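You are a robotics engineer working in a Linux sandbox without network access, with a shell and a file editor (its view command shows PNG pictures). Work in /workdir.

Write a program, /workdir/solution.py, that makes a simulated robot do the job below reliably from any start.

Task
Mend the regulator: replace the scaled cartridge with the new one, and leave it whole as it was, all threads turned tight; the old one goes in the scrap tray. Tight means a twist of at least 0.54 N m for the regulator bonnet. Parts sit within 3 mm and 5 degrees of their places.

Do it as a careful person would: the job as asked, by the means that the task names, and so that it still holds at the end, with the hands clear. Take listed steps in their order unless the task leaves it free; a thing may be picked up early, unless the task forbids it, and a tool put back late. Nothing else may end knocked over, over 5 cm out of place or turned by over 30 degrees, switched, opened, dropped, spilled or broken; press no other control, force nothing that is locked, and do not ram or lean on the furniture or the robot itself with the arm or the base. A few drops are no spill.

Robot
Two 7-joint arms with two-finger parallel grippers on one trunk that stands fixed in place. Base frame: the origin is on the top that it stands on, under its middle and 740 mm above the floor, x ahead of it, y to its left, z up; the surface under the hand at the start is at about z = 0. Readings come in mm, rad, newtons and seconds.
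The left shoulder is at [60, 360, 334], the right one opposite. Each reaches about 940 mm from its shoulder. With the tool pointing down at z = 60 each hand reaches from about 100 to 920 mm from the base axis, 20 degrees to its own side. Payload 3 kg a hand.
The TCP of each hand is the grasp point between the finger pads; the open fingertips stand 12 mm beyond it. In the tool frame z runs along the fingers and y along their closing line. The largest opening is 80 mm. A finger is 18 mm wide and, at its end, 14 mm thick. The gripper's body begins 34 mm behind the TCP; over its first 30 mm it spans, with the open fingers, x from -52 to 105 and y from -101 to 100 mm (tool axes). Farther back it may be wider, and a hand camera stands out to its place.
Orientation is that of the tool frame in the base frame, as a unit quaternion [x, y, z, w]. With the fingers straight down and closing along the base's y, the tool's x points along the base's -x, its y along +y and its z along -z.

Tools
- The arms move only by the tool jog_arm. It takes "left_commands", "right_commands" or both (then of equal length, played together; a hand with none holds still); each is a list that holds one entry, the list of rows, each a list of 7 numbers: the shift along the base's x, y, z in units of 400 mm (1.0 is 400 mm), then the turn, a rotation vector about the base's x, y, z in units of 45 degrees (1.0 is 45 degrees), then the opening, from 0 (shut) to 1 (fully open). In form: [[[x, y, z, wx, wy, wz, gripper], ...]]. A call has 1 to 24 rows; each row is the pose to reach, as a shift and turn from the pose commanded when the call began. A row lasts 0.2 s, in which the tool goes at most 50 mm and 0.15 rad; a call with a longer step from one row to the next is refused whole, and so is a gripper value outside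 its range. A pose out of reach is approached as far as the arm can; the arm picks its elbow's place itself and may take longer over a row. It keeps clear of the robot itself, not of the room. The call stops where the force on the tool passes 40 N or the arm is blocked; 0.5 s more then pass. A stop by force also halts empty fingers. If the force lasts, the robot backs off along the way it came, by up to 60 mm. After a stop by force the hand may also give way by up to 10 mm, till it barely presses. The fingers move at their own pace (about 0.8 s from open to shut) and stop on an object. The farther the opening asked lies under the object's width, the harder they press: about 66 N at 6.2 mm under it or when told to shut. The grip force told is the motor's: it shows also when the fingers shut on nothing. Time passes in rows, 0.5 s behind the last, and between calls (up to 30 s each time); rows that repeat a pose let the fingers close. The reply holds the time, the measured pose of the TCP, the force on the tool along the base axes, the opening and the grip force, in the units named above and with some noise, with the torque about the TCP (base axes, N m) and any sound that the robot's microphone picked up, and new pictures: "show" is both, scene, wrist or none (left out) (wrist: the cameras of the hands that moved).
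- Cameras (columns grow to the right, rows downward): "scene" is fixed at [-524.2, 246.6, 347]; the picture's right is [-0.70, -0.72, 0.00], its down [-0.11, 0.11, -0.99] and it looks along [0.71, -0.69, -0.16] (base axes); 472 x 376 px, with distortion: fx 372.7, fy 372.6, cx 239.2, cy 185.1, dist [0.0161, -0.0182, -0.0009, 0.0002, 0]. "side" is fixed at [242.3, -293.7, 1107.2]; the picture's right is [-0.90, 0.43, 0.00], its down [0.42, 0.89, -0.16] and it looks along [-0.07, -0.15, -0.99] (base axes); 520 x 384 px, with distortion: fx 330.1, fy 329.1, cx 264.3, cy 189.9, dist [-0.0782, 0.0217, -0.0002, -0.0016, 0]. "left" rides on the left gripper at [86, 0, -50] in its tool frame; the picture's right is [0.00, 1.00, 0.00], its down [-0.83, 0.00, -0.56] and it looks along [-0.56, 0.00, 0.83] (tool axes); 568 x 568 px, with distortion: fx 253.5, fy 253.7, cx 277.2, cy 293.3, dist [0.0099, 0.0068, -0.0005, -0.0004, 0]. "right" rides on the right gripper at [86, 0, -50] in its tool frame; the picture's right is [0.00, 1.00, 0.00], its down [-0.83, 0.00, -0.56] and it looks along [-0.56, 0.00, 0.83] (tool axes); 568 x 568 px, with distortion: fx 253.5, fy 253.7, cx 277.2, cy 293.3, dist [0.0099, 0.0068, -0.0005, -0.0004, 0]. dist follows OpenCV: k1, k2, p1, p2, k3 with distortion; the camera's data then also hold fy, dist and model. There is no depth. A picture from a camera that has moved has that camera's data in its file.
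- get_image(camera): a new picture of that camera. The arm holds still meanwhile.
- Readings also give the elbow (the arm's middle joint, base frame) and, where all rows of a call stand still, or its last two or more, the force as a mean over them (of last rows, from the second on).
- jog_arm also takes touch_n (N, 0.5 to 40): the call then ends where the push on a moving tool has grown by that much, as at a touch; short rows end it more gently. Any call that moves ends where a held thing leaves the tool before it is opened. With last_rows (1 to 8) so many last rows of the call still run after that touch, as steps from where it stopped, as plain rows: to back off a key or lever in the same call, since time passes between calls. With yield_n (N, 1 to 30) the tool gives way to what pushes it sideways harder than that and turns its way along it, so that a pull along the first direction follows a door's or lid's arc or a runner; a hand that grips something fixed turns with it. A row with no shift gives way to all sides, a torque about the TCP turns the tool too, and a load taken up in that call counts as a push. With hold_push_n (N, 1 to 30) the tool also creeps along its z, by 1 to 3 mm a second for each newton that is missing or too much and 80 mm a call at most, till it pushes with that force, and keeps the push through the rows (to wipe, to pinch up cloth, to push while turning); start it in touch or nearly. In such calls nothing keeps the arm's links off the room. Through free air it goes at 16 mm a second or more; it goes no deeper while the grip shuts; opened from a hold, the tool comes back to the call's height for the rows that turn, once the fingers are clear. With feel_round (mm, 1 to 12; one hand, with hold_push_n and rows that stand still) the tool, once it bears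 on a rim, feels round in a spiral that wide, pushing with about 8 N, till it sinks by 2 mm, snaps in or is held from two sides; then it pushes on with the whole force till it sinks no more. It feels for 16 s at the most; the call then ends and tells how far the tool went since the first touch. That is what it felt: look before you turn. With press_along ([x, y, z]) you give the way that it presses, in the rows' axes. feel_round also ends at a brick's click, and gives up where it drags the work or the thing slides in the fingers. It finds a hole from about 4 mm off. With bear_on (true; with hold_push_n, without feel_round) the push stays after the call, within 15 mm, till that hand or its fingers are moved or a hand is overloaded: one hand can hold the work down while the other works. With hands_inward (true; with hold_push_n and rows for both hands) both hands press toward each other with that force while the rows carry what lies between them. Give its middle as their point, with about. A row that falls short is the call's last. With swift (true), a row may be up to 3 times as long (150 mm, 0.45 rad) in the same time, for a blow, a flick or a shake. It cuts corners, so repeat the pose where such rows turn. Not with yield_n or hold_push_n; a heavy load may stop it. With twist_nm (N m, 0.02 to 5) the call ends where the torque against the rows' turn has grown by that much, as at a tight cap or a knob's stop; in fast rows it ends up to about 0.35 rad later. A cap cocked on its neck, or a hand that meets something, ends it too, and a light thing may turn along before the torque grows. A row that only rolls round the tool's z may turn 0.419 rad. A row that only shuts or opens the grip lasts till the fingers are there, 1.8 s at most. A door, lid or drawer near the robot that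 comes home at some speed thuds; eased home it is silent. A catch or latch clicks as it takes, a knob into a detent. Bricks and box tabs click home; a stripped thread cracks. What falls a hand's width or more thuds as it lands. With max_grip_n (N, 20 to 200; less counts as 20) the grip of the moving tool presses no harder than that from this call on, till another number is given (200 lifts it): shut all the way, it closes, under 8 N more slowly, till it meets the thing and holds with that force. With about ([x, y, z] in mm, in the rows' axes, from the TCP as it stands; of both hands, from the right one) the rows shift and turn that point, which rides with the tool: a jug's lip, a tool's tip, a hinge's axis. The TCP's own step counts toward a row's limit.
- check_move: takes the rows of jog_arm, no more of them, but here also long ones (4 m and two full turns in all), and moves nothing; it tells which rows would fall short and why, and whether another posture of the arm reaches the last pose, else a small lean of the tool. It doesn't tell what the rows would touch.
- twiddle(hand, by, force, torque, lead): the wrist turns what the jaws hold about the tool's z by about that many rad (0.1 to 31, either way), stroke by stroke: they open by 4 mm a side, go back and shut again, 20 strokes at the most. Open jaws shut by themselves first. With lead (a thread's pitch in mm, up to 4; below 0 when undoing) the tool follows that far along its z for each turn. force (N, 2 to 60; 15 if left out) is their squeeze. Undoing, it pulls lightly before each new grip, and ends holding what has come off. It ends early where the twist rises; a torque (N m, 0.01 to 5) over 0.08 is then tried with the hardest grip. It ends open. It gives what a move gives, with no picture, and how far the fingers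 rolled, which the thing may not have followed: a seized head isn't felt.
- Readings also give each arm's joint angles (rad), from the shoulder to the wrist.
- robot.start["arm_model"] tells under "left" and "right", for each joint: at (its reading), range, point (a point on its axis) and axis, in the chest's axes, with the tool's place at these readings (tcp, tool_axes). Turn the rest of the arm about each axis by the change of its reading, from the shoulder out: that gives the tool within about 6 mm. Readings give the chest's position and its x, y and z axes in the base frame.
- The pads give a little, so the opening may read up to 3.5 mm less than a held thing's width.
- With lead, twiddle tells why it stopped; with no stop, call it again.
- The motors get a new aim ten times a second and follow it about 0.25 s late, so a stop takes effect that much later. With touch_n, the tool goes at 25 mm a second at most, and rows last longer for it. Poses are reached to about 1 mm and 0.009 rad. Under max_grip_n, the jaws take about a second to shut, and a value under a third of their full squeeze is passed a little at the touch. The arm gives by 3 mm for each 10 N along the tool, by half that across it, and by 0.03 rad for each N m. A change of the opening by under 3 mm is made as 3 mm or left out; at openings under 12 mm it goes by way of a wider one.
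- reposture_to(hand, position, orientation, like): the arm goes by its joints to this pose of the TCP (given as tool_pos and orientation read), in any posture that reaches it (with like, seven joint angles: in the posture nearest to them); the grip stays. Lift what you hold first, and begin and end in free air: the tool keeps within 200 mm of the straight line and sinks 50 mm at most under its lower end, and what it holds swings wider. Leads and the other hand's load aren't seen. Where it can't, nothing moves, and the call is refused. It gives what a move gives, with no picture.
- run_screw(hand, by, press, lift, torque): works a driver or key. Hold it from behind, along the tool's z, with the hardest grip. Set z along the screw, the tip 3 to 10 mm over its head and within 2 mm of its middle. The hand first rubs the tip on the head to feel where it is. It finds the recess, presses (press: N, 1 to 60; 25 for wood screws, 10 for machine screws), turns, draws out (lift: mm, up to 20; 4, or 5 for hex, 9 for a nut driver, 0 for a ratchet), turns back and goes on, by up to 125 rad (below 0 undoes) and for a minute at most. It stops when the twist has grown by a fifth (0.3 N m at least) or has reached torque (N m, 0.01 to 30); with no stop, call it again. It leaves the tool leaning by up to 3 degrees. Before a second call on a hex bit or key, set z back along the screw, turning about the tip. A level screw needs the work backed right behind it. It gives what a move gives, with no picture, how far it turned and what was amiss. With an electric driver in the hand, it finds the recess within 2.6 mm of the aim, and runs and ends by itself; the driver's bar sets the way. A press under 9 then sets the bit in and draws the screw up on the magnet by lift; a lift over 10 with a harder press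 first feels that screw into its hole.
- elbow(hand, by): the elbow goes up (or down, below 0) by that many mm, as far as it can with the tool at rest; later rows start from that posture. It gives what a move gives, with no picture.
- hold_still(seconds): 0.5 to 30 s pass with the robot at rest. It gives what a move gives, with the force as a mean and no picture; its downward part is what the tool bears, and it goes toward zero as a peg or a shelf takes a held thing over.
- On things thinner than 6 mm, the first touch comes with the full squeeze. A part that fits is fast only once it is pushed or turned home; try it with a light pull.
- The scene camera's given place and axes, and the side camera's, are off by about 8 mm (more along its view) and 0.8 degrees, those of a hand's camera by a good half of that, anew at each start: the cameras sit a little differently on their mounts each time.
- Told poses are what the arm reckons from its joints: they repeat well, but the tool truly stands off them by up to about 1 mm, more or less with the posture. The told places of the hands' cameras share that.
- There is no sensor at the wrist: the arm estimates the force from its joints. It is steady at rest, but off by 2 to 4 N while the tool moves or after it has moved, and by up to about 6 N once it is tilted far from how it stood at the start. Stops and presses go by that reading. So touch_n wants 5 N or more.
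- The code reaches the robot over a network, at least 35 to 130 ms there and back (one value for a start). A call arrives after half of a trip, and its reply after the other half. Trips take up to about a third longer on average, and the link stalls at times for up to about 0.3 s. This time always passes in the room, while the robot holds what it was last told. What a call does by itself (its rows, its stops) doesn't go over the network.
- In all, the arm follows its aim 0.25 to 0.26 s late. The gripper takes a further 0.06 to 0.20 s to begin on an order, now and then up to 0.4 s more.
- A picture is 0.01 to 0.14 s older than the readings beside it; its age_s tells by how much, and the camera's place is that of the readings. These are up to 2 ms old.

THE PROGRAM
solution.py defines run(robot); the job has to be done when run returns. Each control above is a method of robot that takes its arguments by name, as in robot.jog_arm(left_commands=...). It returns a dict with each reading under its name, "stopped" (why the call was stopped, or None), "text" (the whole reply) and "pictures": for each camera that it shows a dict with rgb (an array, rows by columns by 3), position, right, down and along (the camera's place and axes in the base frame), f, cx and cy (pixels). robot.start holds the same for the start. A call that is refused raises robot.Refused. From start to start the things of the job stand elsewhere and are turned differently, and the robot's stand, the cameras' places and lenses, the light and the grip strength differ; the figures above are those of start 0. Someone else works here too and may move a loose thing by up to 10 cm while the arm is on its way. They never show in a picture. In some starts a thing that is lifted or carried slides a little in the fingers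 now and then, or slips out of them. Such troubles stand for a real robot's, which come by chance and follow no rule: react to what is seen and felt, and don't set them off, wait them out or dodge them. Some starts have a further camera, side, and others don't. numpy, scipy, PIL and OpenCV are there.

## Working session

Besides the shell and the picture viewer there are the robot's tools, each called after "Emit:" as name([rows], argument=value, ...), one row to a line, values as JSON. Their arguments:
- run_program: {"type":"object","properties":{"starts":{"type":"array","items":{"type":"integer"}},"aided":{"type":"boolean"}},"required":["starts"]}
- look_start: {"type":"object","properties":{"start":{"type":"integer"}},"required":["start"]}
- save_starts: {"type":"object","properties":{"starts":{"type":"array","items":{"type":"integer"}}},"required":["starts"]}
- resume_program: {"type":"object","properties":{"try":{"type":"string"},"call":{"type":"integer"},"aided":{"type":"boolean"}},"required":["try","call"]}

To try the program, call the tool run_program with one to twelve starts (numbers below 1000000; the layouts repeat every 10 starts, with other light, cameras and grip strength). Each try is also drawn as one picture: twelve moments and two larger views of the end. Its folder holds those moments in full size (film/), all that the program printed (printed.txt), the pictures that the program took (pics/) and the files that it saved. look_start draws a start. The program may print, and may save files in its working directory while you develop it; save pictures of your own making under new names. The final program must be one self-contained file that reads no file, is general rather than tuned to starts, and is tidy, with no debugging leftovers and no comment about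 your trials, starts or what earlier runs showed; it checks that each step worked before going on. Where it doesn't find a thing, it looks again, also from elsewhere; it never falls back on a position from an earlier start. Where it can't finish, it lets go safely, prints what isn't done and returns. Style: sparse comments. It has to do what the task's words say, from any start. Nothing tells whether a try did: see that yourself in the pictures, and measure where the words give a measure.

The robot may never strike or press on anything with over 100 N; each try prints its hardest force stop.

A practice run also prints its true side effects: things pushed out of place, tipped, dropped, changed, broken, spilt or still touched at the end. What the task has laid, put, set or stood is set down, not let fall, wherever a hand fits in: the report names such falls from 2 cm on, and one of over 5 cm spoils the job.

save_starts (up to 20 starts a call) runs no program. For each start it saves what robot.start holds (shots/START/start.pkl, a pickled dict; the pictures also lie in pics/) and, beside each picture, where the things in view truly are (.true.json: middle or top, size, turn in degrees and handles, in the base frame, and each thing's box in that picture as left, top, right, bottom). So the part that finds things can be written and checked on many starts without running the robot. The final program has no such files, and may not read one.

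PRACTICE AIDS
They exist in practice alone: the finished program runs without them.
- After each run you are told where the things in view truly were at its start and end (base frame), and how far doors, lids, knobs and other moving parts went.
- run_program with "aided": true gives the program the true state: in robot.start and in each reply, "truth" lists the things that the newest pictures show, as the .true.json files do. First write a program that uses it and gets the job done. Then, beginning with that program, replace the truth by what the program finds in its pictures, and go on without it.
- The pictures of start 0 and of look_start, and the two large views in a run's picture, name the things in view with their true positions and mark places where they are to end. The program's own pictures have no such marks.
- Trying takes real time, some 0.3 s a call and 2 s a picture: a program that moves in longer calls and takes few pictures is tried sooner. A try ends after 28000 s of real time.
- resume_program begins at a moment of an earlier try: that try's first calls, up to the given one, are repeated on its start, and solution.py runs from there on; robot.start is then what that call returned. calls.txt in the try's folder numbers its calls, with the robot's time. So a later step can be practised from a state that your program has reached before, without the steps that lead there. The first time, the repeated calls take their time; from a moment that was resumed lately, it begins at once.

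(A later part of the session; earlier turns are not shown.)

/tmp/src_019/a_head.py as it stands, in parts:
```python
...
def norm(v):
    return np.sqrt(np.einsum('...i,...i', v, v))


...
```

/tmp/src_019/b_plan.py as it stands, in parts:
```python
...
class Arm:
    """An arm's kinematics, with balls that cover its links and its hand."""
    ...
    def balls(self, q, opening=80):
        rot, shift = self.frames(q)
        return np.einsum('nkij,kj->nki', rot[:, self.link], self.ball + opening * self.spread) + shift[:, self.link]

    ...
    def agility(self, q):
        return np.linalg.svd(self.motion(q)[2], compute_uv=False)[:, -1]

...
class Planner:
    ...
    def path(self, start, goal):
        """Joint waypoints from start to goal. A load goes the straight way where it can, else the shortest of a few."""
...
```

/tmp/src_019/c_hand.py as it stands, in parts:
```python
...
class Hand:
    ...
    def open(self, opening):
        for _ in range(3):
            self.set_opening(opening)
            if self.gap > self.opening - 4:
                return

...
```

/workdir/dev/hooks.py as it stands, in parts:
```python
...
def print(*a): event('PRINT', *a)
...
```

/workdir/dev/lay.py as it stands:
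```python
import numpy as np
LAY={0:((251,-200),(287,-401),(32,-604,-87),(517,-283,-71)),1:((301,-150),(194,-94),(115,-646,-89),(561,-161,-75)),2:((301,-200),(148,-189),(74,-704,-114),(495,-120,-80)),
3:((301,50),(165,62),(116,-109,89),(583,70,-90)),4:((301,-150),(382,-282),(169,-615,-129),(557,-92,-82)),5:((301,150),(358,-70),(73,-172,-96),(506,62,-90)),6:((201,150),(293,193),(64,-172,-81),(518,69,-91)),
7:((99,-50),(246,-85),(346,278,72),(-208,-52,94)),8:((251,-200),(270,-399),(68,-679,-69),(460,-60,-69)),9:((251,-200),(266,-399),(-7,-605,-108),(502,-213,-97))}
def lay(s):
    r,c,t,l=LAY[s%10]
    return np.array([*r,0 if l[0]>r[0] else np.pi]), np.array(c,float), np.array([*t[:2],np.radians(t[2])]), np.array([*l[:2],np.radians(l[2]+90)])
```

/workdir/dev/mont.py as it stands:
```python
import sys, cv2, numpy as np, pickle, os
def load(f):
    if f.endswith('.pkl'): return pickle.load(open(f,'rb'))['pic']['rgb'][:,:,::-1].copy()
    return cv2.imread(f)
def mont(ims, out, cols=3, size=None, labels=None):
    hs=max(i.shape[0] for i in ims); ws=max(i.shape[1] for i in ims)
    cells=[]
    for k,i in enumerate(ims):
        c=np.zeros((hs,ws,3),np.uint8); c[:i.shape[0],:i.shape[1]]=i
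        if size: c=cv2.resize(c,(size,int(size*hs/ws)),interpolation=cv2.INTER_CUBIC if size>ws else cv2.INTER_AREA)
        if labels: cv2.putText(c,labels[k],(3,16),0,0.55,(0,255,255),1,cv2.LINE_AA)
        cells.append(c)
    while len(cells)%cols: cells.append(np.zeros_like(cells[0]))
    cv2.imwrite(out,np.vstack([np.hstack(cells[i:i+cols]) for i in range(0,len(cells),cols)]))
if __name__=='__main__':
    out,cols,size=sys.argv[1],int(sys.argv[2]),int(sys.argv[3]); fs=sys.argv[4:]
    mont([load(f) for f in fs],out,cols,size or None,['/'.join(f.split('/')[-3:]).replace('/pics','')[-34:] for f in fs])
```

```bash
cd /workdir; cat > /tmp/k3.py <<'EOF'
import sys; sys.path.insert(0,'/workdir/dev')
from data import *
rows=[]
for d in sys.argv[1:]:
    start=pickle.load(open(d+'/p00.pkl','rb')); A={h:Arm(start,h) for h in ('left','right')}
    for name,q0,like,q,_ in pickle.load(open(d+'/dev.pkl','rb')):
        arm=A[name]; lim=np.minimum(like-arm.low,arm.high-like); B=arm.balls(np.array([like,q]))
        a,b=arm.pairs; own=(norm(B[0,a]-B[0,b])-arm.radius[a]-arm.radius[b])[~arm.load[b]].min()
        rows.append((norm(B[0]-B[1]).max(),abs(like-q).max(),lim.min(),lim.argmin(),own,arm.agility(like)[0],like,q-like))
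rows.sort(key=lambda r:-r[0])
for r in rows[:22]: print('%.0f mm %.2f lim %.2f j%d own %.0f ag %.2f'%r[:6],r[6],r[7])
R=np.array([r[:6] for r in rows])
for lo,hi in ((0,.15),(.15,.2),(.2,.25),(.25,.3),(.3,.4),(.4,.6),(.6,3)):
    m=(R[:,2]>=lo)&(R[:,2]<hi); 
    if m.any(): print(lo,hi,m.sum(),np.percentile(R[m,0],[50,90,100]))
EOF
python3 /tmp/k3.py runs/021_start0 runs/021_start2
```

```text
127 mm 0.37 lim 0.14 j1 own 54 ag 0.63 [ 0.42 -1.58  0.38  2.61  0.43  2.07 -1.92] [ 0.37  0.12 -0.07  0.03 -0.1  -0.14  0.31]
91 mm 0.25 lim 0.25 j1 own 124 ag 0.57 [-1.58 -1.48  0.59  2.56  1.01  1.96  0.78] [ 0.25  0.15 -0.03  0.03 -0.11 -0.22  0.13]
86 mm 0.23 lim 0.11 j3 own 28 ag 0.49 [ 0.89 -1.61  0.32  2.92 -0.18  1.76 -1.75] [ 0.23  0.06 -0.11 -0.01 -0.12  0.06  0.21]
59 mm 0.16 lim 0.14 j1 own 36 ag 0.56 [ 0.46 -1.59  0.4   2.79  0.42  1.9   0.29] [ 0.16  0.06 -0.05  0.01 -0.06 -0.06  0.14]
48 mm 0.11 lim 0.17 j6 own 70 ag 0.56 [-0.5  -1.18  0.82  2.69  0.27  1.67  1.9 ] [-0.11 -0.1   0.06 -0.01  0.07  0.04 -0.11]
44 mm 0.10 lim 0.10 j3 own 25 ag 0.46 [-2.11 -1.6   0.65  2.94  0.66  1.76 -1.36] [ 0.1   0.07 -0.05  0.01 -0.06 -0.07  0.09]
42 mm 0.10 lim 0.18 j6 own 131 ag 0.57 [-0.33 -1.48 -0.74  2.65 -0.61  1.37 -3.47] [-0.1   0.08  0.03  0.01  0.09 -0.06 -0.09]
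41 mm 0.11 lim 0.19 j1 own 47 ag 0.54 [-0.58 -1.54 -0.33  2.83 -0.23  1.67 -1.91] [-0.11  0.04  0.05  0.01  0.07 -0.02 -0.09]
39 mm 0.09 lim 0.21 j3 own 104 ag 0.52 [-0.35 -1.36  0.78  2.83  0.76  1.59 -3.36] [ 0.09  0.07 -0.05  0.01 -0.06 -0.07  0.07]
38 mm 0.10 lim 0.09 j3 own 24 ag 0.48 [-0.12 -1.46 -0.26  2.94 -0.26  1.65  1.98] [-0.1   0.02  0.07  0.01  0.06 -0.02 -0.09]
37 mm 0.10 lim 0.09 j3 own 22 ag 0.42 [ 2.56 -1.55 -0.73  2.95 -1.24  1.63 -1.73] [-0.08  0.07  0.03  0.01  0.04 -0.1  -0.03]
37 mm 0.10 lim 0.25 j6 own 216 ag 0.46 [-1.69 -0.67  0.93  2.45  0.56  1.19  1.82] [-0.1  -0.1   0.07 -0.01  0.09  0.06 -0.07]
36 mm 0.11 lim 0.38 j1 own 126 ag 0.59 [-1.89 -1.34 -0.29  2.63 -0.03  1.56 -2.11] [-0.11  0.03  0.04  0.    0.06  0.   -0.08]
35 mm 0.10 lim 0.35 j6 own 142 ag 0.58 [-0.53 -1.23  0.47  2.65  0.57  1.66 -3.3 ] [ 0.1   0.04 -0.05  0.01 -0.06 -0.05  0.07]
34 mm 0.09 lim 0.10 j1 own 26 ag 0.39 [-1.52 -1.63  0.76  2.94  1.19  2.1   0.95] [ 0.08  0.07 -0.02  0.01 -0.02 -0.09  0.04]
33 mm 0.08 lim 0.14 j3 own 43 ag 0.45 [ 2.23 -1.47 -0.7   2.9  -1.17  1.66 -1.7 ] [-0.08  0.06  0.03  0.01  0.04 -0.08 -0.04]
33 mm 0.09 lim 0.25 j3 own 62 ag 0.54 [-1.53 -1.24  0.63  2.78  0.45  1.69 -1.21] [ 0.09  0.05 -0.05  0.01 -0.05 -0.04  0.07]
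31 mm 0.09 lim 0.24 j3 own 77 ag 0.55 [-1.56 -1.27  0.44  2.8   0.47  1.51 -1.42] [ 0.09  0.03 -0.06  0.01 -0.06 -0.04  0.07]
30 mm 0.09 lim 0.29 j1 own 86 ag 0.61 [-0.79 -1.44 -0.36  2.65 -0.38  1.89  0.07] [-0.09  0.02  0.03  0.01  0.03 -0.03 -0.07]
29 mm 0.07 lim 0.19 j3 own 64 ag 0.48 [ 1.9  -1.4  -0.66  2.84 -1.1   1.7  -1.68] [-0.07  0.05  0.03  0.    0.04 -0.07 -0.04]
29 mm 0.10 lim 0.41 j6 own 190 ag 0.60 [-0.7  -1.09  0.16  2.48  0.38  1.72 -3.24] [ 0.1   0.01 -0.04  0.01 -0.05 -0.03  0.07]
29 mm 0.09 lim 0.47 j3 own 148 ag 0.57 [-1.55 -1.05  0.63  2.56  0.51  1.53 -1.27] [ 0.09  0.05 -0.05  0.01 -0.06 -0.04  0.06]
0 0.15 22 [ 20.34  57.56 126.68]
0.15 0.2 23 [ 6.64 38.67 48.27]
0.2 0.25 32 [ 7.23 26.96 91.13]
0.25 0.3 22 [ 5.44 29.9  36.72]
0.3 0.4 93 [ 4.44 13.52 36.09]
0.4 0.6 93 [ 2.78 13.57 28.86]
0.6 3 53 [ 3.9  18.25 25.77]
```

```bash
cd /workdir; grep -h blocked runs/0*/log.txt | grep -o 'stopped[^;]*' | sort | uniq -c; for d in runs/020_*; do grep -B4 'TROUBLE the .* is not where it was' $d/log.txt | grep 'PIC\|find_part\|TROUBLE' | sed -E 's/ +/ /g; s/, /,/g' | cut -c1-130 | sed "s/^/${d: -3} /"; done | grep -v '^13[14]' | head -70; python3 - <<'EOF'
import glob,pickle,numpy as np
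for d in sorted(glob.glob('/workdir/runs/019*')):
    Q=[]
    for f in sorted(glob.glob(d+'/p*.pkl'))[1:]:
        r=pickle.load(open(f,'rb')); Q.append(r['read'][r['cam']+'_joint angles'][1])
    print(d[-2:],np.round(Q,1))
EOF
```

```text
     15 stopped (right hand): the arm was blocked (upper arm on something outside)
     16 stopped on its way (stopped (right hand): the arm was blocked (upper arm on something outside)
126 218 fit_new>fit>fetch>lift>pick>approach PIC p17 
126  # find_part new cartridge 0.26 [368. 107. 0. 1.57] true [377.0,111.0,18.0] 80 137.0
126  # find_part new cartridge 0.26 [233. 109. 0. 1.57] true [377.0,111.0,18.0] 80 137.0
126 !! 218 TROUBLE the new cartridge is not where it was
127 295 fit_spring>fit>fetch>lift>pick>approach PIC p30 
127  # find_part spring 0.59 [145.86 -78.68 3.12 0. ] true [161.0,-74.0,15.0] 81 63.0
127  # find_part spring 0.58 [134.86 64.32 2.11 0. ] true [161.0,-74.0,15.0] 81 63.0
127 !! 295 TROUBLE the spring is not where it was
128 280 scrap_old>fetch>lift>pick>approach PIC p42 
128  # find_part old cartridge 0.48 [ 363.56 -390.3 4.13 0.17] true [372.0,-364.0,18.0] 80 111.0
128  # find_part old cartridge 0.00 None true [372.0,-364.0,18.0] 80 111.0
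128 !! 280 TROUBLE the old cartridge is not where it was
128 339 scrap_old>fetch>lift>pick>approach PIC p51 
128  # find_part old cartridge 0.47 [ 453.43 -587.09 4.58 0.17] true [461.0,-558.0,18.0] 80 -180.0
128 !! 339 TROUBLE the old cartridge is not where it was
128 355 scrap_old>fetch>lift>pick>approach PIC p56 
128  # find_part old cartridge 0.49 [ 486.45 -569.36 5.46 0.17] true [461.0,-558.0,18.0] 80 -180.0
128 !! 355 TROUBLE the old cartridge is not where it was
128 424 scrap_old PIC p76 
128 !! 424 TROUBLE the scrap tray is not where it was
128 462 fit_new>fit>fetch>lift>pick>approach PIC p83 
128  # find_part new cartridge 0.27 [ 169. -426. 0. 1.57] true [173.0,-419.0,18.0] 80 -60.0
128  # find_part new cartridge 0.04 [ 258. -326. 0. 1.57] true [173.0,-419.0,18.0] 80 -60.0
128 !! 462 TROUBLE the new cartridge is not where it was
128 654 fit_new>fit>fetch>lift>pick>approach PIC p123 
128  # find_part new cartridge 0.07 [ 253.85 -458.07 4.49 0.17] true [168.0,-413.0,18.0] 80 -59.0
128  # find_part new cartridge 0.00 None true [168.0,-413.0,18.0] 80 -59.0
128 !! 654 TROUBLE the new cartridge is not where it was
128 852 fit_spring>fit>fetch>lift>pick>approach PIC p150 
128  # find_part spring 0.39 [ 235.8 -515.8 6.58 0. ] true [128.0,-635.0,12.0] 90 50.0
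128  # find_part spring 0.00 None true [128.0,-635.0,12.0] 90 50.0
128 !! 852 TROUBLE the spring is not where it was
130 207 scrap_old PIC p21 
130 !! 207 TROUBLE the scrap tray is not where it was
130 225 scrap_old>fetch>lift>pick>approach PIC p24 
130  # find_part old cartridge 0.40 [242.73 124.47 8.46 0.17] true [266.0,104.0,18.0] 80 21.0
130 !! 225 TROUBLE the old cartridge is not where it was
130 241 scrap_old>fetch>lift>pick>approach PIC p29 
130  # find_part old cartridge 0.43 [243.34 119.35 2.19 0.17] true [266.0,104.0,18.0] 80 21.0
130 !! 241 TROUBLE the old cartridge is not where it was
135 399 screw_on>fit>fetch>lift>pick>approach PIC p38 
135  # find_part bonnet 0.55 [ 56.71 -48.26 2.87 -0.21] true [66.0,-59.0,22.0] 103 62.0
135  # find_part bonnet 0.13 [ 38.71 -116.26 3.94 -0.21] true [66.0,-59.0,22.0] 103 62.0
135 !! 399 TROUBLE the bonnet is not where it was
72 [-0.7 -0.8  0.1  0.1  0.3  0.3 -0.7 -0.8  1.1  0.2  0.5 -0.8 -0.5 -0.3
 -0. ]
73 [-0.4 -0.4 -0.2 -0.2 -0.  -0.   0.8 -0.8  0.6  0.6  0.6 -0.8 -0.5  0.7
  0.9]
74 [-0.7 -0.8 -0.1 -0.1  0.2  0.2 -0.8  0.1 -1.5  0.7  0.8  0.1  0.4 -0.8
 -0.5]
75 [-0.2 -0.2 -0.5 -0.6  0.2  0.2 -0.8  0.1  0.7 -0.2  0.1  0.1  0.4 -0.9
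 -0.6]
76 [ 0.  -0.  -0.6 -0.7  0.1  0.1 -0.6 -0.7  0.6  0.3  0.5 -0.7 -0.4 -0.3
 -0. ]
77 [-0.2 -0.2 -0.2 -0.2  1.   0.8  0.9  0.7 -1.  -0.3 -0.5  0.8  1.   1.
  0.9]
78 [-1.2 -1.5 -0.1 -0.1  0.3  0.3  0.1 -0.3 -0.4  1.4  1.5 -1.  -0.7 -0.3
  0.1  0.1  0.4]
79 [-0.8 -0.9 -0.  -0.   0.3  0.3 -0.8 -0.3  1.4  1.2  1.4  1.   1.   1.
  0.9]
80 [-0.8 -0.9  0.3  0.3  0.4  0.3 -0.8  1.   1.5  1.2  1.4  1.2  1.1  1.
  1.   1.1  0.9  0.9  1.   0.9]
81 [-1.2 -1.5  0.   0.   0.2  0.2 -0.8 -0.8 -1.5 -0.1  0.3 -0.8 -0.5 -0.3
 -0. ]
82 [-0.9 -1.   0.   0.   0.4  0.3 -0.3 -0.8 -0.8  0.2  0.5 -0.8 -0.5 -0.3
  0. ]
83 [-0.2 -0.3 -0.6 -0.7 -0.  -0.   0.7 -0.8  0.6  0.7  0.6  0.9  0.6  1.
  1.1]
```

```bash
cd /workdir; cat > /tmp/o2.py <<'EOF'
import sys; sys.path.insert(0,'/workdir/dev')
from data import *
ims=[]
for a in sys.argv[2:]:
    d,p=a.split(':'); rec=pickle.load(open(f'runs/{d}/p{p}.pkl','rb'))
    im=np.ascontiguousarray(np.asarray(rec['pic']['rgb'])[:,:,::-1]); cv2.putText(im,a[-10:],(2,14),0,0.5,(255,255,255)); ims.append(cv2.resize(im,(480,480),interpolation=cv2.INTER_AREA))
while len(ims)%4: ims.append(ims[0]*0)
cv2.imwrite(sys.argv[1],np.vstack([np.hstack(ims[i:i+4]) for i in range(0,len(ims),4)]))
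EOF
python3 /tmp/o2.py view/o2.png 020_start128:42 020_start128:51 020_start128:56 020_start128:76 020_start130:21 020_start130:24 020_start130:29 020_start135:38; grep -B3 'scrap tray is not' runs/020_start13[01]/log.txt runs/020_start128/log.txt | cut -c1-200
```

```text
runs/020_start130/log.txt-   # station r [  24. -572.   27.] yaw -1.70 lean 0.60 sweep 0.0 room 30
runs/020_start130/log.txt-206 scrap_old>visit>travel>_hs r t506 cpu1.0 [23.8, -572.1, 214.9] y-97.7 F [-1.6, 0.8, 0.8] T -0.14 g 56.3 dev 0.00  
runs/020_start130/log.txt-207 scrap_old PIC p21 
runs/020_start130/log.txt:!! 207 TROUBLE the scrap tray is not where it was
--
runs/020_start131/log.txt-228 lift>pick>_jr>rise>go r t571  [189.2, -529.6, 215.2] y20.9 F [1.0, 1.5, 0.4] T 0.18 g 14.0  [tridge [18.  0. 25.] t80] 
runs/020_start131/log.txt-229 scrap_old>visit>travel>_hs r t573  [112.6, -619.3, 214.8] y-75.3 F [1.6, 0.5, 1.4] T 0.19 g 14.0 dev 0.03 [tridge [19.  0. 25.] t80] 
runs/020_start131/log.txt-230 scrap_old PIC p37 
runs/020_start131/log.txt:!! 230 TROUBLE the scrap tray is not where it was
--
runs/020_start128/log.txt-422 scrap_old>visit>travel>_hs r t1041  [103.0, -722.2, 196.0] y169.4 F [-0.3, 2.4, -0.4] T -0.18 g 14.5 dev 0.01 [tridge [26. -0.  8.] t83] 
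runs/020_start128/log.txt-423 scrap_old>visit>travel>_hs r t1042  [79.8, -676.4, 215.3] y173.3 F [0.6, 1.6, 0.8] T -0.18 g 14.5 dev 0.02 [tridge [25. -0.  9.] t80] 
runs/020_start128/log.txt-424 scrap_old PIC p76 
runs/020_start128/log.txt:!! 424 TROUBLE the scrap tray is not where it was
```

View /workdir/view/o2.png

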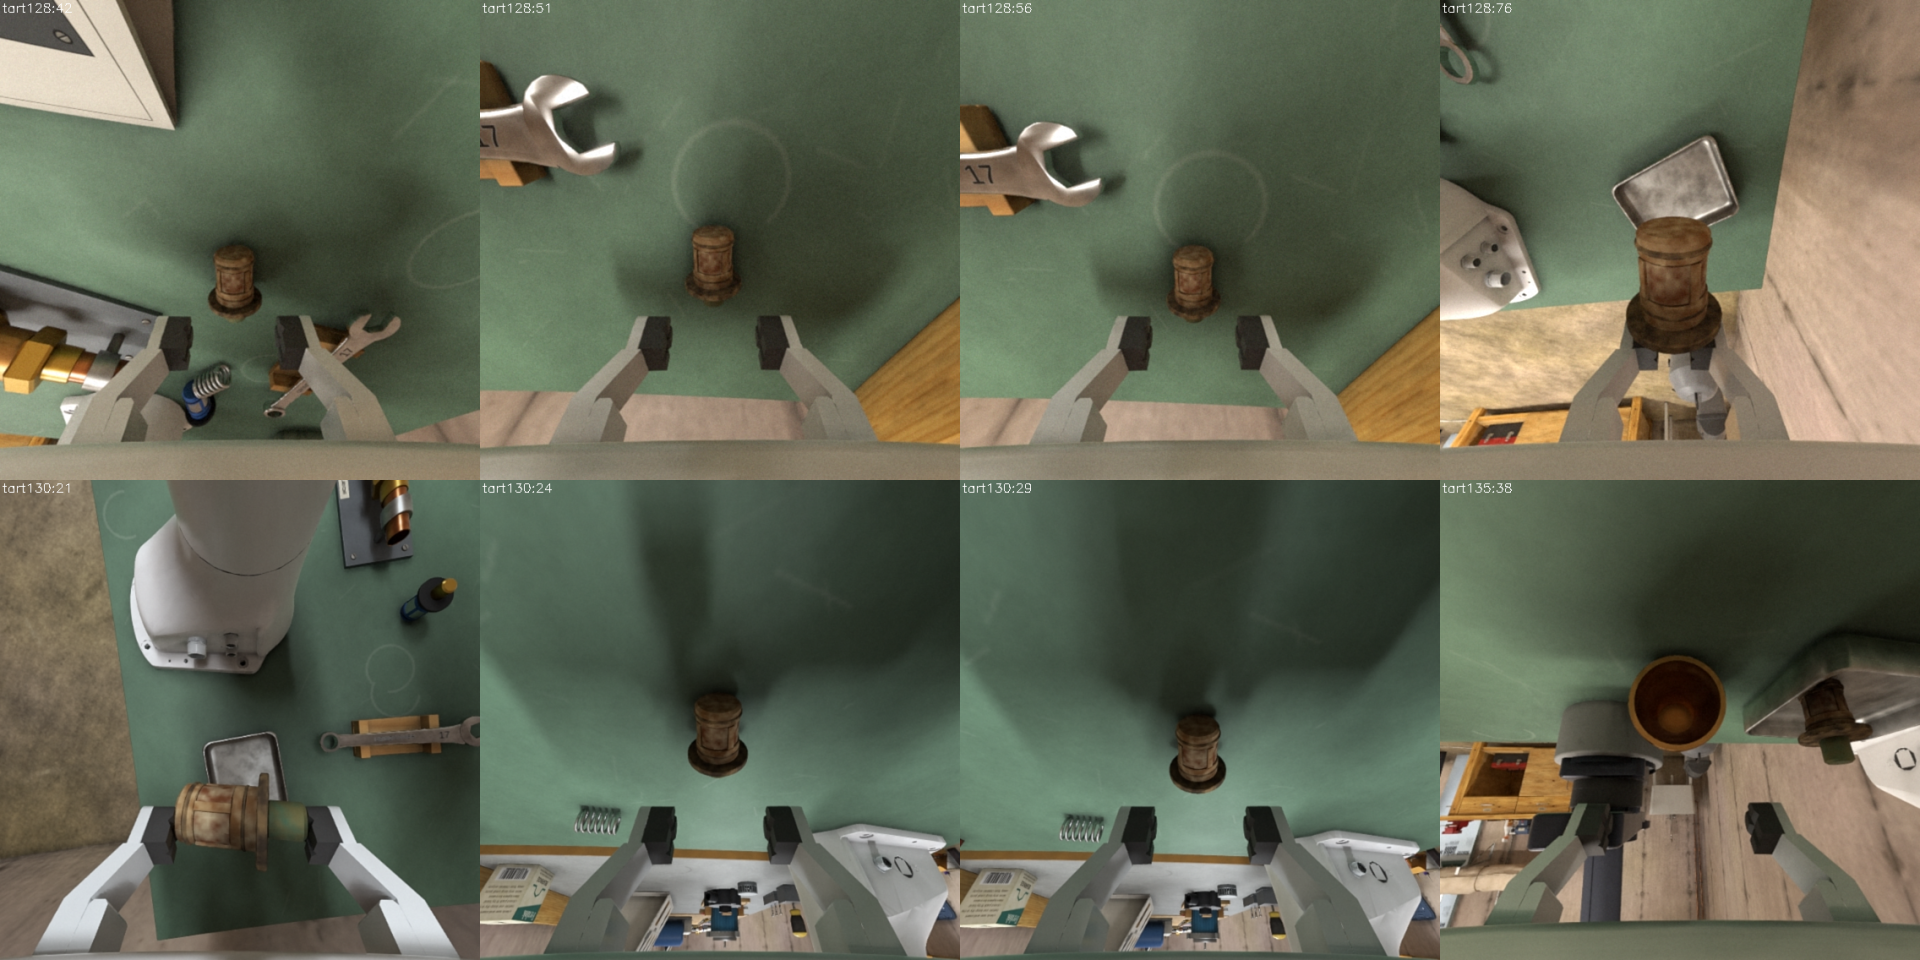

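```bash
cd /workdir; wc -l src/*; cat dev/build.sh; cat src/a_head.py; cat src/b_plan.py
```

```text
   94 src/a_head.py
  300 src/b_plan.py
  157 src/c_hand.py
  137 src/d_1view.py
  153 src/d_2things.py
  186 src/d_3bench.py
  642 src/e_job.py
 1669 total
#!/bin/bash
cd /workdir
case $1 in
 truth) cat src/a_head.py src/b_plan.py src/c_hand.py dev/truth_eyes.py src/e_job.py dev/hooks.py > solution.py;;
 dev) cat src/a_head.py src/b_plan.py src/c_hand.py src/d_*.py src/e_job.py dev/hooks.py $2 > solution.py;;
 final) cat src/a_head.py src/b_plan.py src/c_hand.py src/d_*.py src/e_job.py > solution.py;;
esac
python3 -m py_compile solution.py
"""Replaces the cartridge of a pressure regulator. Lengths are in mm, angles in rad."""
from collections import namedtuple
from functools import lru_cache
from itertools import islice, product

import cv2
import numpy as np
from scipy.ndimage import binary_opening
from scipy.optimize import least_squares
from scipy.spatial import cKDTree
from scipy.spatial.transform import Rotation

UP = np.array([0.0, 0.0, 1.0])
TURN = 2 * np.pi
UPRIGHT = np.pi / 2
HOVER = 215.0
LEAD = 2.0
THREAD_START = 71.0
TIGHT = 0.88
LIGHT, BUMP, FIRM = 6.0, 13.0, 32.0
FINGERTIP = 12.0
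PLAY = 24.0
RAISED = 4.5
STRAY = 130.0
SIGHT_STEP = np.pi / 18
ANY_YAW = np.arange(24) * TURN / 24
RANDOM = np.random.default_rng(0)
SEARCH = [np.array([np.cos(a), np.sin(a), 0]) * r for r, n in ((0, 1), (1.6, 6), (3.2, 12)) for a in np.arange(n) * TURN / n]


class Trouble(Exception):
    """A step did not work; it uses up so many of the step's tries."""

    def __init__(self, what, tries=1):
        super().__init__(what)
        self.tries = tries


def spin(yaw):
    return Rotation.from_rotvec(np.multiply.outer(yaw, UP)).as_matrix()


def down(yaw, lean=0.0):
    """Fingers down; a positive lean lifts the camera's side of the hand."""
    return spin(yaw) @ Rotation.from_rotvec([0, lean + np.pi, 0]).as_matrix()


def wrap(angle):
    return (angle + np.pi) % TURN - np.pi


def at(xy, z):
    return np.array([xy[0], xy[1], z], float)


def norm(v):
    return np.sqrt(np.einsum('...i,...i', v, v))


def unit(v):
    return v / np.maximum(norm(v), 1e-9)[..., None]


def placed(points, pose):
    """Points of a thing's own frame in the base frame; pose is x, y, yaw."""
    return np.asarray(points, float) @ spin(pose[2]).T + at(pose, 0)


# A part is round, with profile as (height, radius) pairs. The fingers take it at the height hold, where it has this width, or
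# else at one of its waists; seat is its foot's height in the regulator. A stance is the rise of its axis and the height of the
# held point over the top that it rests on.
Part = namedtuple('Part', 'name radius height hold width waists seat profile colour stances')
BONNET = Part('bonnet', 28, 82, 56, 33.8, (48, 7, 75), 65,
              ((0, 27.5), (13, 27.5), (36, 17), (60, 17), (60, 9.5), (75, 9.5), (75, 3), (82, 3)), 'brass', ((UPRIGHT, 56), (-0.21, 18)))
SPRING = Part('spring', 12, 42, 33, 24.3, (21, 6, 36), 78, ((0, 12), (42, 12)), 'wiry', ((UPRIGHT, 33), (0, 12.5)))
NEW = Part('new cartridge', 20, 56, 53.5, 14.5, (22, 7, 54), 38,
           ((0, 13.4), (36, 13.4), (36, 19.7), (39.5, 19.7), (39.5, 7.2), (56, 7.2)), 'motley', ((UPRIGHT, 53.5), (0.17, 22.5)))
# Verdigris makes the old cartridge's stem look like the mat.
OLD = NEW._replace(name='old cartridge', profile=NEW.profile[:4], colour='brown')

# Where a part's held point is, and which way its axis runs from foot to top.
Place = namedtuple('Place', 'xy yaw rise z')


def stance_of(part, place):
    return place.rise, dict(part.stances)[place.rise]


def axis_of(yaw, rise):
    return spin(yaw) @ [np.cos(rise), 0, np.sin(rise)]


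def middle_of(part, place):
    return at(place.xy, place.z) + (part.height / 2 - part.hold) * axis_of(place.yaw, place.rise)

# Kinematics, obstacles and planning

class Arm:
    """An arm's kinematics, with balls that cover its links and its hand."""

    def __init__(self, start, name):
        model = start['arm_model'][name]
        chest, axes = np.array(start['chest position']), np.array(start['chest axes'])
        self.zero = np.array(model['at'])
        self.low, self.high = np.array(model['range']).T
        self.point = np.array(model['point']) @ axes + chest
        self.axis = unit(np.array(model['axis']) @ axes)
        self.tcp = np.array(model['tcp']) @ axes + chest
        self.tool = Rotation.from_matrix((np.array(model['tool_axes']) @ axes).T).as_matrix()
        self.cross = np.cross(np.eye(3), self.axis[:, None])
        self.shoulder, elbow, wrist = self.point[[1, 3, 5]]
        upper = unit(self.point[2] - self.shoulder)
        fore = self.axis[4] * np.sign(self.axis[4] @ (wrist - elbow))
        side = self.axis[5] * (-1 if name == 'left' else 1)
        rods = [(1, self.shoulder - 60 * self.axis[1], self.shoulder + 60 * self.axis[1], 65, 3),
                (1, self.shoulder - 165 * UP, self.shoulder - 100 * UP, 68, 2),
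                (2, self.shoulder + 90 * upper, self.shoulder + 225 * upper, 62, 3),
                (3, elbow - 55 * self.axis[3], elbow + 55 * self.axis[3], 60, 3),
                (4, wrist - 310 * fore, wrist - 215 * fore, 60, 3),
                (5, wrist - 160 * fore + 65 * side, wrist - 60 * fore + 85 * side, 42, 3),
                (5, wrist + 80 * side, wrist, 52, 3)]
        hand = [(6, (0, 0, -242), (0, 0, -142), 50, 3), (7, (0, 0, -110), (0, 0, -110), 48, 1),
                (7, (0, -68, -80), (0, 68, -80), 33, 5),
                (7, (-11, -82, -54), (-11, 82, -54), 20, 7), (7, (11, -82, -54), (11, 82, -54), 20, 7),
                (7, (48, 0, -72), (86, 0, -56), 22, 3), (7, (-33, 0, -56), (-33, 0, -56), 21, 1),
                (7, (0, -13, -22), (0, 13, -22), 15, 2), (7, (0, -7, 0), (0, 7, 0), 12, 2),
                (7, (0, 0, 0), (0, 0, 32), 27, 2)]
        rods += [(link, self.tcp + self.tool @ a, self.tcp + self.tool @ b, r, n) for link, a, b, r, n in hand]
        self.link = np.concatenate([[link] * n for link, _, _, _, n in rods])
        self.ball = np.concatenate([np.linspace(a, b, n) for _, a, b, _, n in rods])
        self.radius = np.concatenate([[float(r)] * n for _, _, _, r, n in rods])
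        from_end = np.arange(len(self.link))[::-1]
        self.load, self.finger = from_end < 2, (from_end >= 2) & (from_end < 6)
        self.spread = np.outer(self.finger * np.sign((self.ball - self.tcp) @ self.tool[:, 1]), self.tool[:, 1] / 2)
        self.pairs = np.nonzero((self.link[:, None] <= 2) & (self.link >= 5) | (self.link[:, None] == 3) & (self.link >= 6))

    def frames(self, q):
        turn = np.atleast_2d(q) - self.zero
        sin, cos = np.sin(turn)[..., None, None], np.cos(turn)[..., None, None]
        step = np.eye(3) + sin * self.cross + (1 - cos) * (self.cross @ self.cross)
        rot, shift = np.tile(np.eye(3), (len(turn), 8, 1, 1)), np.zeros((len(turn), 8, 3))
        for j in range(7):
            rot[:, j + 1] = rot[:, j] @ step[:, j]
            shift[:, j + 1] = shift[:, j] + (rot[:, j] - rot[:, j + 1]) @ self.point[j]
        return rot, shift

    def pose(self, q):
        tcp, tool, _ = self.motion(q)
        return tcp[0], tool[0]

    def balls(self, q, opening=80):
        rot, shift = self.frames(q)
        return np.einsum('nkij,kj->nki', rot[:, self.link], self.ball + opening * self.spread) + shift[:, self.link]

    def motion(self, q):
        """The tool's pose, and its motion by each joint with 300 mm counted as one rad."""
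        rot, shift = self.frames(q)
        tcp = rot[:, 7] @ self.tcp + shift[:, 7]
        axis = np.einsum('nkij,kj->nki', rot[:, :7], self.axis)
        point = np.einsum('nkij,kj->nki', rot[:, :7], self.point) + shift[:, :7]
        return tcp, rot[:, 7] @ self.tool, np.concatenate([np.cross(axis, tcp[:, None] - point) / 300, axis], 2)

    def agility(self, q):
        return np.linalg.svd(self.motion(q)[2], compute_uv=False)[:, -1]

    def solve(self, q, position, orientation, rounds):
        """Least joint motion from the postures q to a pose; also gives what was left to go."""
        q = np.array(np.atleast_2d(q), float)
        for _ in range(rounds):
            tcp, tool, moves = self.motion(q)
            turn = Rotation.from_matrix(orientation @ tool.transpose(0, 2, 1)).as_rotvec()
            error = np.concatenate([(position - tcp) / 300, turn], 1)
            step = (moves @ np.linalg.solve(moves.transpose(0, 2, 1) @ moves + 1e-4 * np.eye(6), error[..., None]))[..., 0]
            q = np.clip(q + step / np.maximum(1, 2 * abs(step).max(1))[:, None], self.low, self.high)
        return q, 300 * norm(error)


def box(pose, low, high):
    middle, half = np.add(low, high) / 2, np.subtract(high, low) / 2
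    rot = spin(pose[2])

    def distance(p):
        out = abs((p - at(pose, 0)) @ rot - middle) - half
        return norm(np.maximum(out, 0)) + np.minimum(out.max(-1), 0)
    return distance


def prism(side, above):
    """The distance from an upright shape, given those from its side and its top."""
    return np.hypot(np.maximum(side, 0), np.maximum(above, 0)) + np.minimum(np.maximum(side, above), 0)


def pillar(xy, radius, top):
    return lambda p: prism(norm(p[..., :2] - xy[:2]) - radius, p[..., 2] - top)


def rod(a, b, radius):
    a, along = np.array(a, float), np.subtract(b, a)

    def distance(p):
        share = np.clip((p - a) @ along / (along @ along), 0, 1)
        return norm(p - a - share[..., None] * along) - radius
    return distance


def union(*shapes):
    return lambda p: np.min([shape(p) for shape in shapes], 0)


def leaflet_shape(pose):
    body, face = box(pose, (-100, -214, 0), (100, 214, 268)), spin(pose[2]) @ [-0.892, 0, 0.451]
    return lambda p: np.maximum(body(p), (p - at(pose, 0)) @ face - 90)


def tray_shape(pose):
    outside, inside = box(pose, (-51, -66, 0), (51, 66, 26)), box(pose, (-46, -61, RAISED), (46, 61, 500))
    return lambda p: np.maximum(outside(p), -inside(p))


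def regulator_shape(pose):
    return union(box(pose, (-45, -130, 0), (45, 130, RAISED)), box(pose, (-7, -118, 0), (7, 118, 48)), pillar(pose, 27, 78),
                 *(rod(*placed([(0, -half, 46), (0, half, 46)], pose), radius) for half, radius in ((123, 14), (63, 22))))


def part_shape(part, place):
    heights = np.linspace(part.profile[0][0], part.profile[-1][0], 7)
    radii = np.interp(heights, *zip(*part.profile))
    centres = at(place.xy, place.z) + np.outer(heights - part.hold, axis_of(place.yaw, place.rise))
    return lambda p: (norm(p[..., None, :] - centres) - radii).min(-1)


def walls_shape(pose):
    """The walls behind and beside the bench, with their pipes; pose is the regulator's."""
    return union(box(pose, (450, -3000, 0), (3000, 3000, 3000)), box(pose, (390, -3000, 580), (3000, 3000, 900)),
                 box(pose, (-3000, -3000, 0), (3000, -770, 3000)))


def stand_shape(arms):
    origin = np.zeros(3)
    feet = [box(at(arm.shoulder, 0), low, high) for arm in arms
            for low, high in (((-155, -95, 0), (22, 95, 25)), ((-150, -70, 0), (0, 70, 140)))]
    feet += [pillar(arm.shoulder, radius, top) for arm in arms for radius, top in ((72, 20), (67, 50), (60, 140))]
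    return union(pillar(origin, 56, 85), box(origin, (-112, -37, 60), (57, 37, 114)), rod((0, 0, 100), (-180, 0, 1000), 24),
                 box(origin, (-300, -130, 900), (-40, 130, 1200)), *feet)


def line(a, b):
    return np.linspace(a, b, int(abs(b - a).max() / 0.04) + 2)


def grow(tree, aim, clear):
    branch = tree[np.argmin(norm(np.array([branch[-1] for branch in tree]) - aim))]
    steps = line(branch[-1], aim)
    reach = np.cumprod(clear(steps)).sum()
    if reach < min(4, len(steps)):
        return None
    tree.append(branch + [steps[reach - 1 if reach == len(steps) else reach - 2]])
    return tree[-1]


def shorten(way, clear):
    dense = np.vstack([np.linspace(a, b, 4, endpoint=False) for a, b in zip(way, way[1:])] + [way[-1]])
    short, i = [dense[0]], 0
    while i < len(dense) - 1:
        i = next((j for j in range(len(dense) - 1, i + 1, -1) if clear(line(dense[i], dense[j])).all()), i + 1)
        short.append(dense[i])
    return short


Station = namedtuple('Station', 'q xy yaw lean sweep room')


class Planner:
    """Finds postures and joint paths for one arm that keep clear of the room and the other arm; slack cuts the margins."""

    def __init__(self, arm, shapes, other, opening, loaded, slack):
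        self.arm, self.opening, self.loaded, self.slack = arm, opening, loaded, slack
        self.shapes = {**shapes, 'bases': union(*(rod(at(each.shoulder, 70), at(each.shoulder, 150), 94) for each in (arm, other[0])))}
        self.used = ~arm.load | loaded
        self.others = other[0].balls(other[1])[0][~other[0].load], other[0].radius[~other[0].load]

    def gaps(self, balls, touch):
        """Clearance of the arm's balls from the room. At work the hand may come close to the bench and to the things named in
        touch, and the fingers and their load feel their way past the others."""
        arm = self.arm
        gaps = {name: shape(balls) - arm.radius for name, shape in self.shapes.items()}
        gaps['bench'] = balls[..., 2] - arm.radius - (75 if touch is None else np.array([75] * 6 + [25, 0])[arm.link])
        if touch is None:
            return np.min(list(gaps.values()), 0)
        for name in gaps.keys() & {'bench', *touch}:
            gaps[name] = np.where(arm.finger, np.inf, gaps[name] * np.where(arm.link == 7, 4, 1))
        return np.where(arm.load, np.inf, np.min(list(gaps.values()), 0) + 10 * arm.finger)

    def hand_room(self, position, orientation, touch):
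        """Clearance of the hand alone on its way down to a pose."""
        arm = self.arm
        balls = position + (arm.ball + self.opening * arm.spread - arm.tcp) @ arm.tool @ orientation.T
        return self.gaps(balls + np.arange(0, 90, 10)[:, None, None] * UP, touch)[:, self.used & (arm.link == 7)].min() + self.slack

    def room(self, q, touch=None):
        """Clearance of the postures q from the room, the other arm, the arm itself and its joints' limits."""
        arm = self.arm
        balls = arm.balls(q, self.opening)
        centres, radii = self.others
        squares = (balls ** 2).sum(-1)[..., None] + (centres ** 2).sum(-1) - 2 * balls @ centres.T
        gaps = np.minimum(self.gaps(balls, touch), (np.sqrt(abs(squares)) - radii).min(-1) - arm.radius - 22)
        gap = (gaps - np.where(arm.link < 6, 12, 0))[:, self.used & (arm.link > 1)].min(1)
        a, b = arm.pairs
        own = (norm(balls[:, a] - balls[:, b]) - arm.radius[a] - arm.radius[b])[:, self.used[b]].min(1)
        limits = np.minimum(q - arm.low, arm.high - q).reshape(-1, 7).min(1)
        return np.minimum(np.minimum(gap, own) + self.slack, 250 * limits)

    def follow(self, q, poses, touch):
        """Clearance and ease of straight moves through the poses, and the postures at their end."""
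        room, ease = self.room(q, touch), np.inf
        for position, orientation in poses:
            ahead, miss = self.arm.solve(q, position, orientation, 4)
            room = np.minimum(room, self.room(ahead, touch))
            jump = abs(ahead - q)[:, :6].max(1)
            ease = np.minimum(ease, np.min([200 - 200 * miss, 130 - 200 * jump, 250 * self.arm.agility(ahead) - 18], 0))
            q = ahead
        return room, ease, q

    def seeds(self, position, count):
        arm = self.arm
        q = RANDOM.normal([0, 0, 0, 2.2, 0, 1.2, -0.8], [0.9, 0.7, 0.9, 0.5, 0.9, 0.5, 1.5], (count, 7))
        aim = position - arm.shoulder
        q[:, 0] += np.arctan2(aim[1], aim[0]) * np.sign(arm.axis[0, 2])
        return np.clip(q, arm.low + 0.1, arm.high - 0.1)

    def best(self, near, position, yaw, lean, judge):
        """Evolves postures for a position, and the yaw if none is given; gives the best one with its yaw and its room by judge."""
        arm, loose = self.arm, yaw is None
        q = np.vstack([self.seeds(position, 260), near + RANDOM.normal(0, 0.2, (60, 7))])
        yaws = RANDOM.uniform(-np.pi, np.pi, len(q)) if loose else np.full(len(q), yaw)
        pool = []
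        for spread, rounds in ((0.3, 25), (0.2, 9), (0.12, 7), (0.06, 6), (0, 6)):
            q, miss = arm.solve(q, position, down(yaws, lean), rounds)
            q, yaws = q[miss < 0.5], yaws[miss < 0.5]
            if len(q):
                room = judge(q, yaws)
                merit = np.minimum(room, 35) + 0.05 * np.minimum(room, 90) - 2.5 * norm((q - near) * [1, 1, 1, 1, 1, 1, 0.4])
                pool = sorted(pool + list(zip(merit, q, yaws, room)), key=lambda entry: -entry[0])[:24]
            if not pool:
                return near, 0.0, -np.inf
            parents = [pool[i % len(pool)] for i in range(96)]
            q = np.array([entry[1] for entry in parents]) + RANDOM.normal(0, spread, (96, 7))
            yaws = np.array([entry[2] for entry in parents]) + RANDOM.normal(0, spread * loose, 96)
        return pool[0][1:]

    def station(self, near, position, touch, yaw=None, lean=0.0, sweep=0.0):
        """A posture from which the hand can go straight down to a position, and turn there by half of sweep either way."""
        def judge(q, yaws):
            *rooms, bottom = self.follow(q, [(between, down(yaws, lean)) for between in np.linspace(top, position, 5)[1:]], touch)
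            for way in (-0.5, 0.5) if sweep else ():
                turns = way * np.linspace(0, sweep, int(sweep / 0.7) + 2)[1:]
                rooms += self.follow(bottom, [(position, down(yaws + turn)) for turn in turns], touch)[:2]
            return np.min([self.room(q), *rooms], 0)
        top = at(position, max(position[2], HOVER))
        q, yaw, room = self.best(near, top, yaw, lean, judge)
        return Station(q, position[:2], yaw, lean, sweep, room)

    def path(self, start, goal):
        """Joint waypoints from start to goal. A load goes the straight way where it can, else the shortest of a few."""
        ends = np.array([start, goal])
        rooms = self.room(ends)
        for margin, tries in ((22, 0),) * self.loaded + ((32, 150), (20, 300), (8, 1000)):
            def clear(q):
                near_an_end = (rooms - 40 / margin + margin * abs(q[:, None] - ends).max(2)).min(1)
                return self.room(q) >= np.minimum(margin, near_an_end)
            if clear(line(start, goal)).all():
                return [goal]
            way = self.detour(start, goal, clear, tries)
            if way:
                ways = filter(None, [way] + [self.detour(start, goal, clear, tries // 2) for _ in range(5 * self.loaded)])
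                return min(ways, key=self.length)[1:]
        raise Trouble('no clear path for the arm')

    def length(self, way):
        places = self.arm.motion(np.vstack([line(a, b) for a, b in zip(way, way[1:])]))[0]
        return norm(np.diff(places, axis=0) * [1, 1, 2]).sum()

    def detour(self, start, goal, clear, tries):
        """Grows a tree from each end until the two meet."""
        trees = [[[start]], [[goal]]]
        for n in range(tries):
            grown, other = trees[n % 2], trees[1 - n % 2]
            aim = start + RANDOM.uniform() * (goal - start) + RANDOM.normal(0, 0.3 + n / 600, 7)
            branch = grow(grown, np.clip(aim, self.arm.low, self.arm.high), clear)
            meeting = branch and grow(other, branch[-1], clear)
            if meeting and np.allclose(meeting[-1], branch[-1]):
                way = branch + meeting[-2::-1]
                return shorten(way[::-1] if n % 2 else way, clear)
        return None
```

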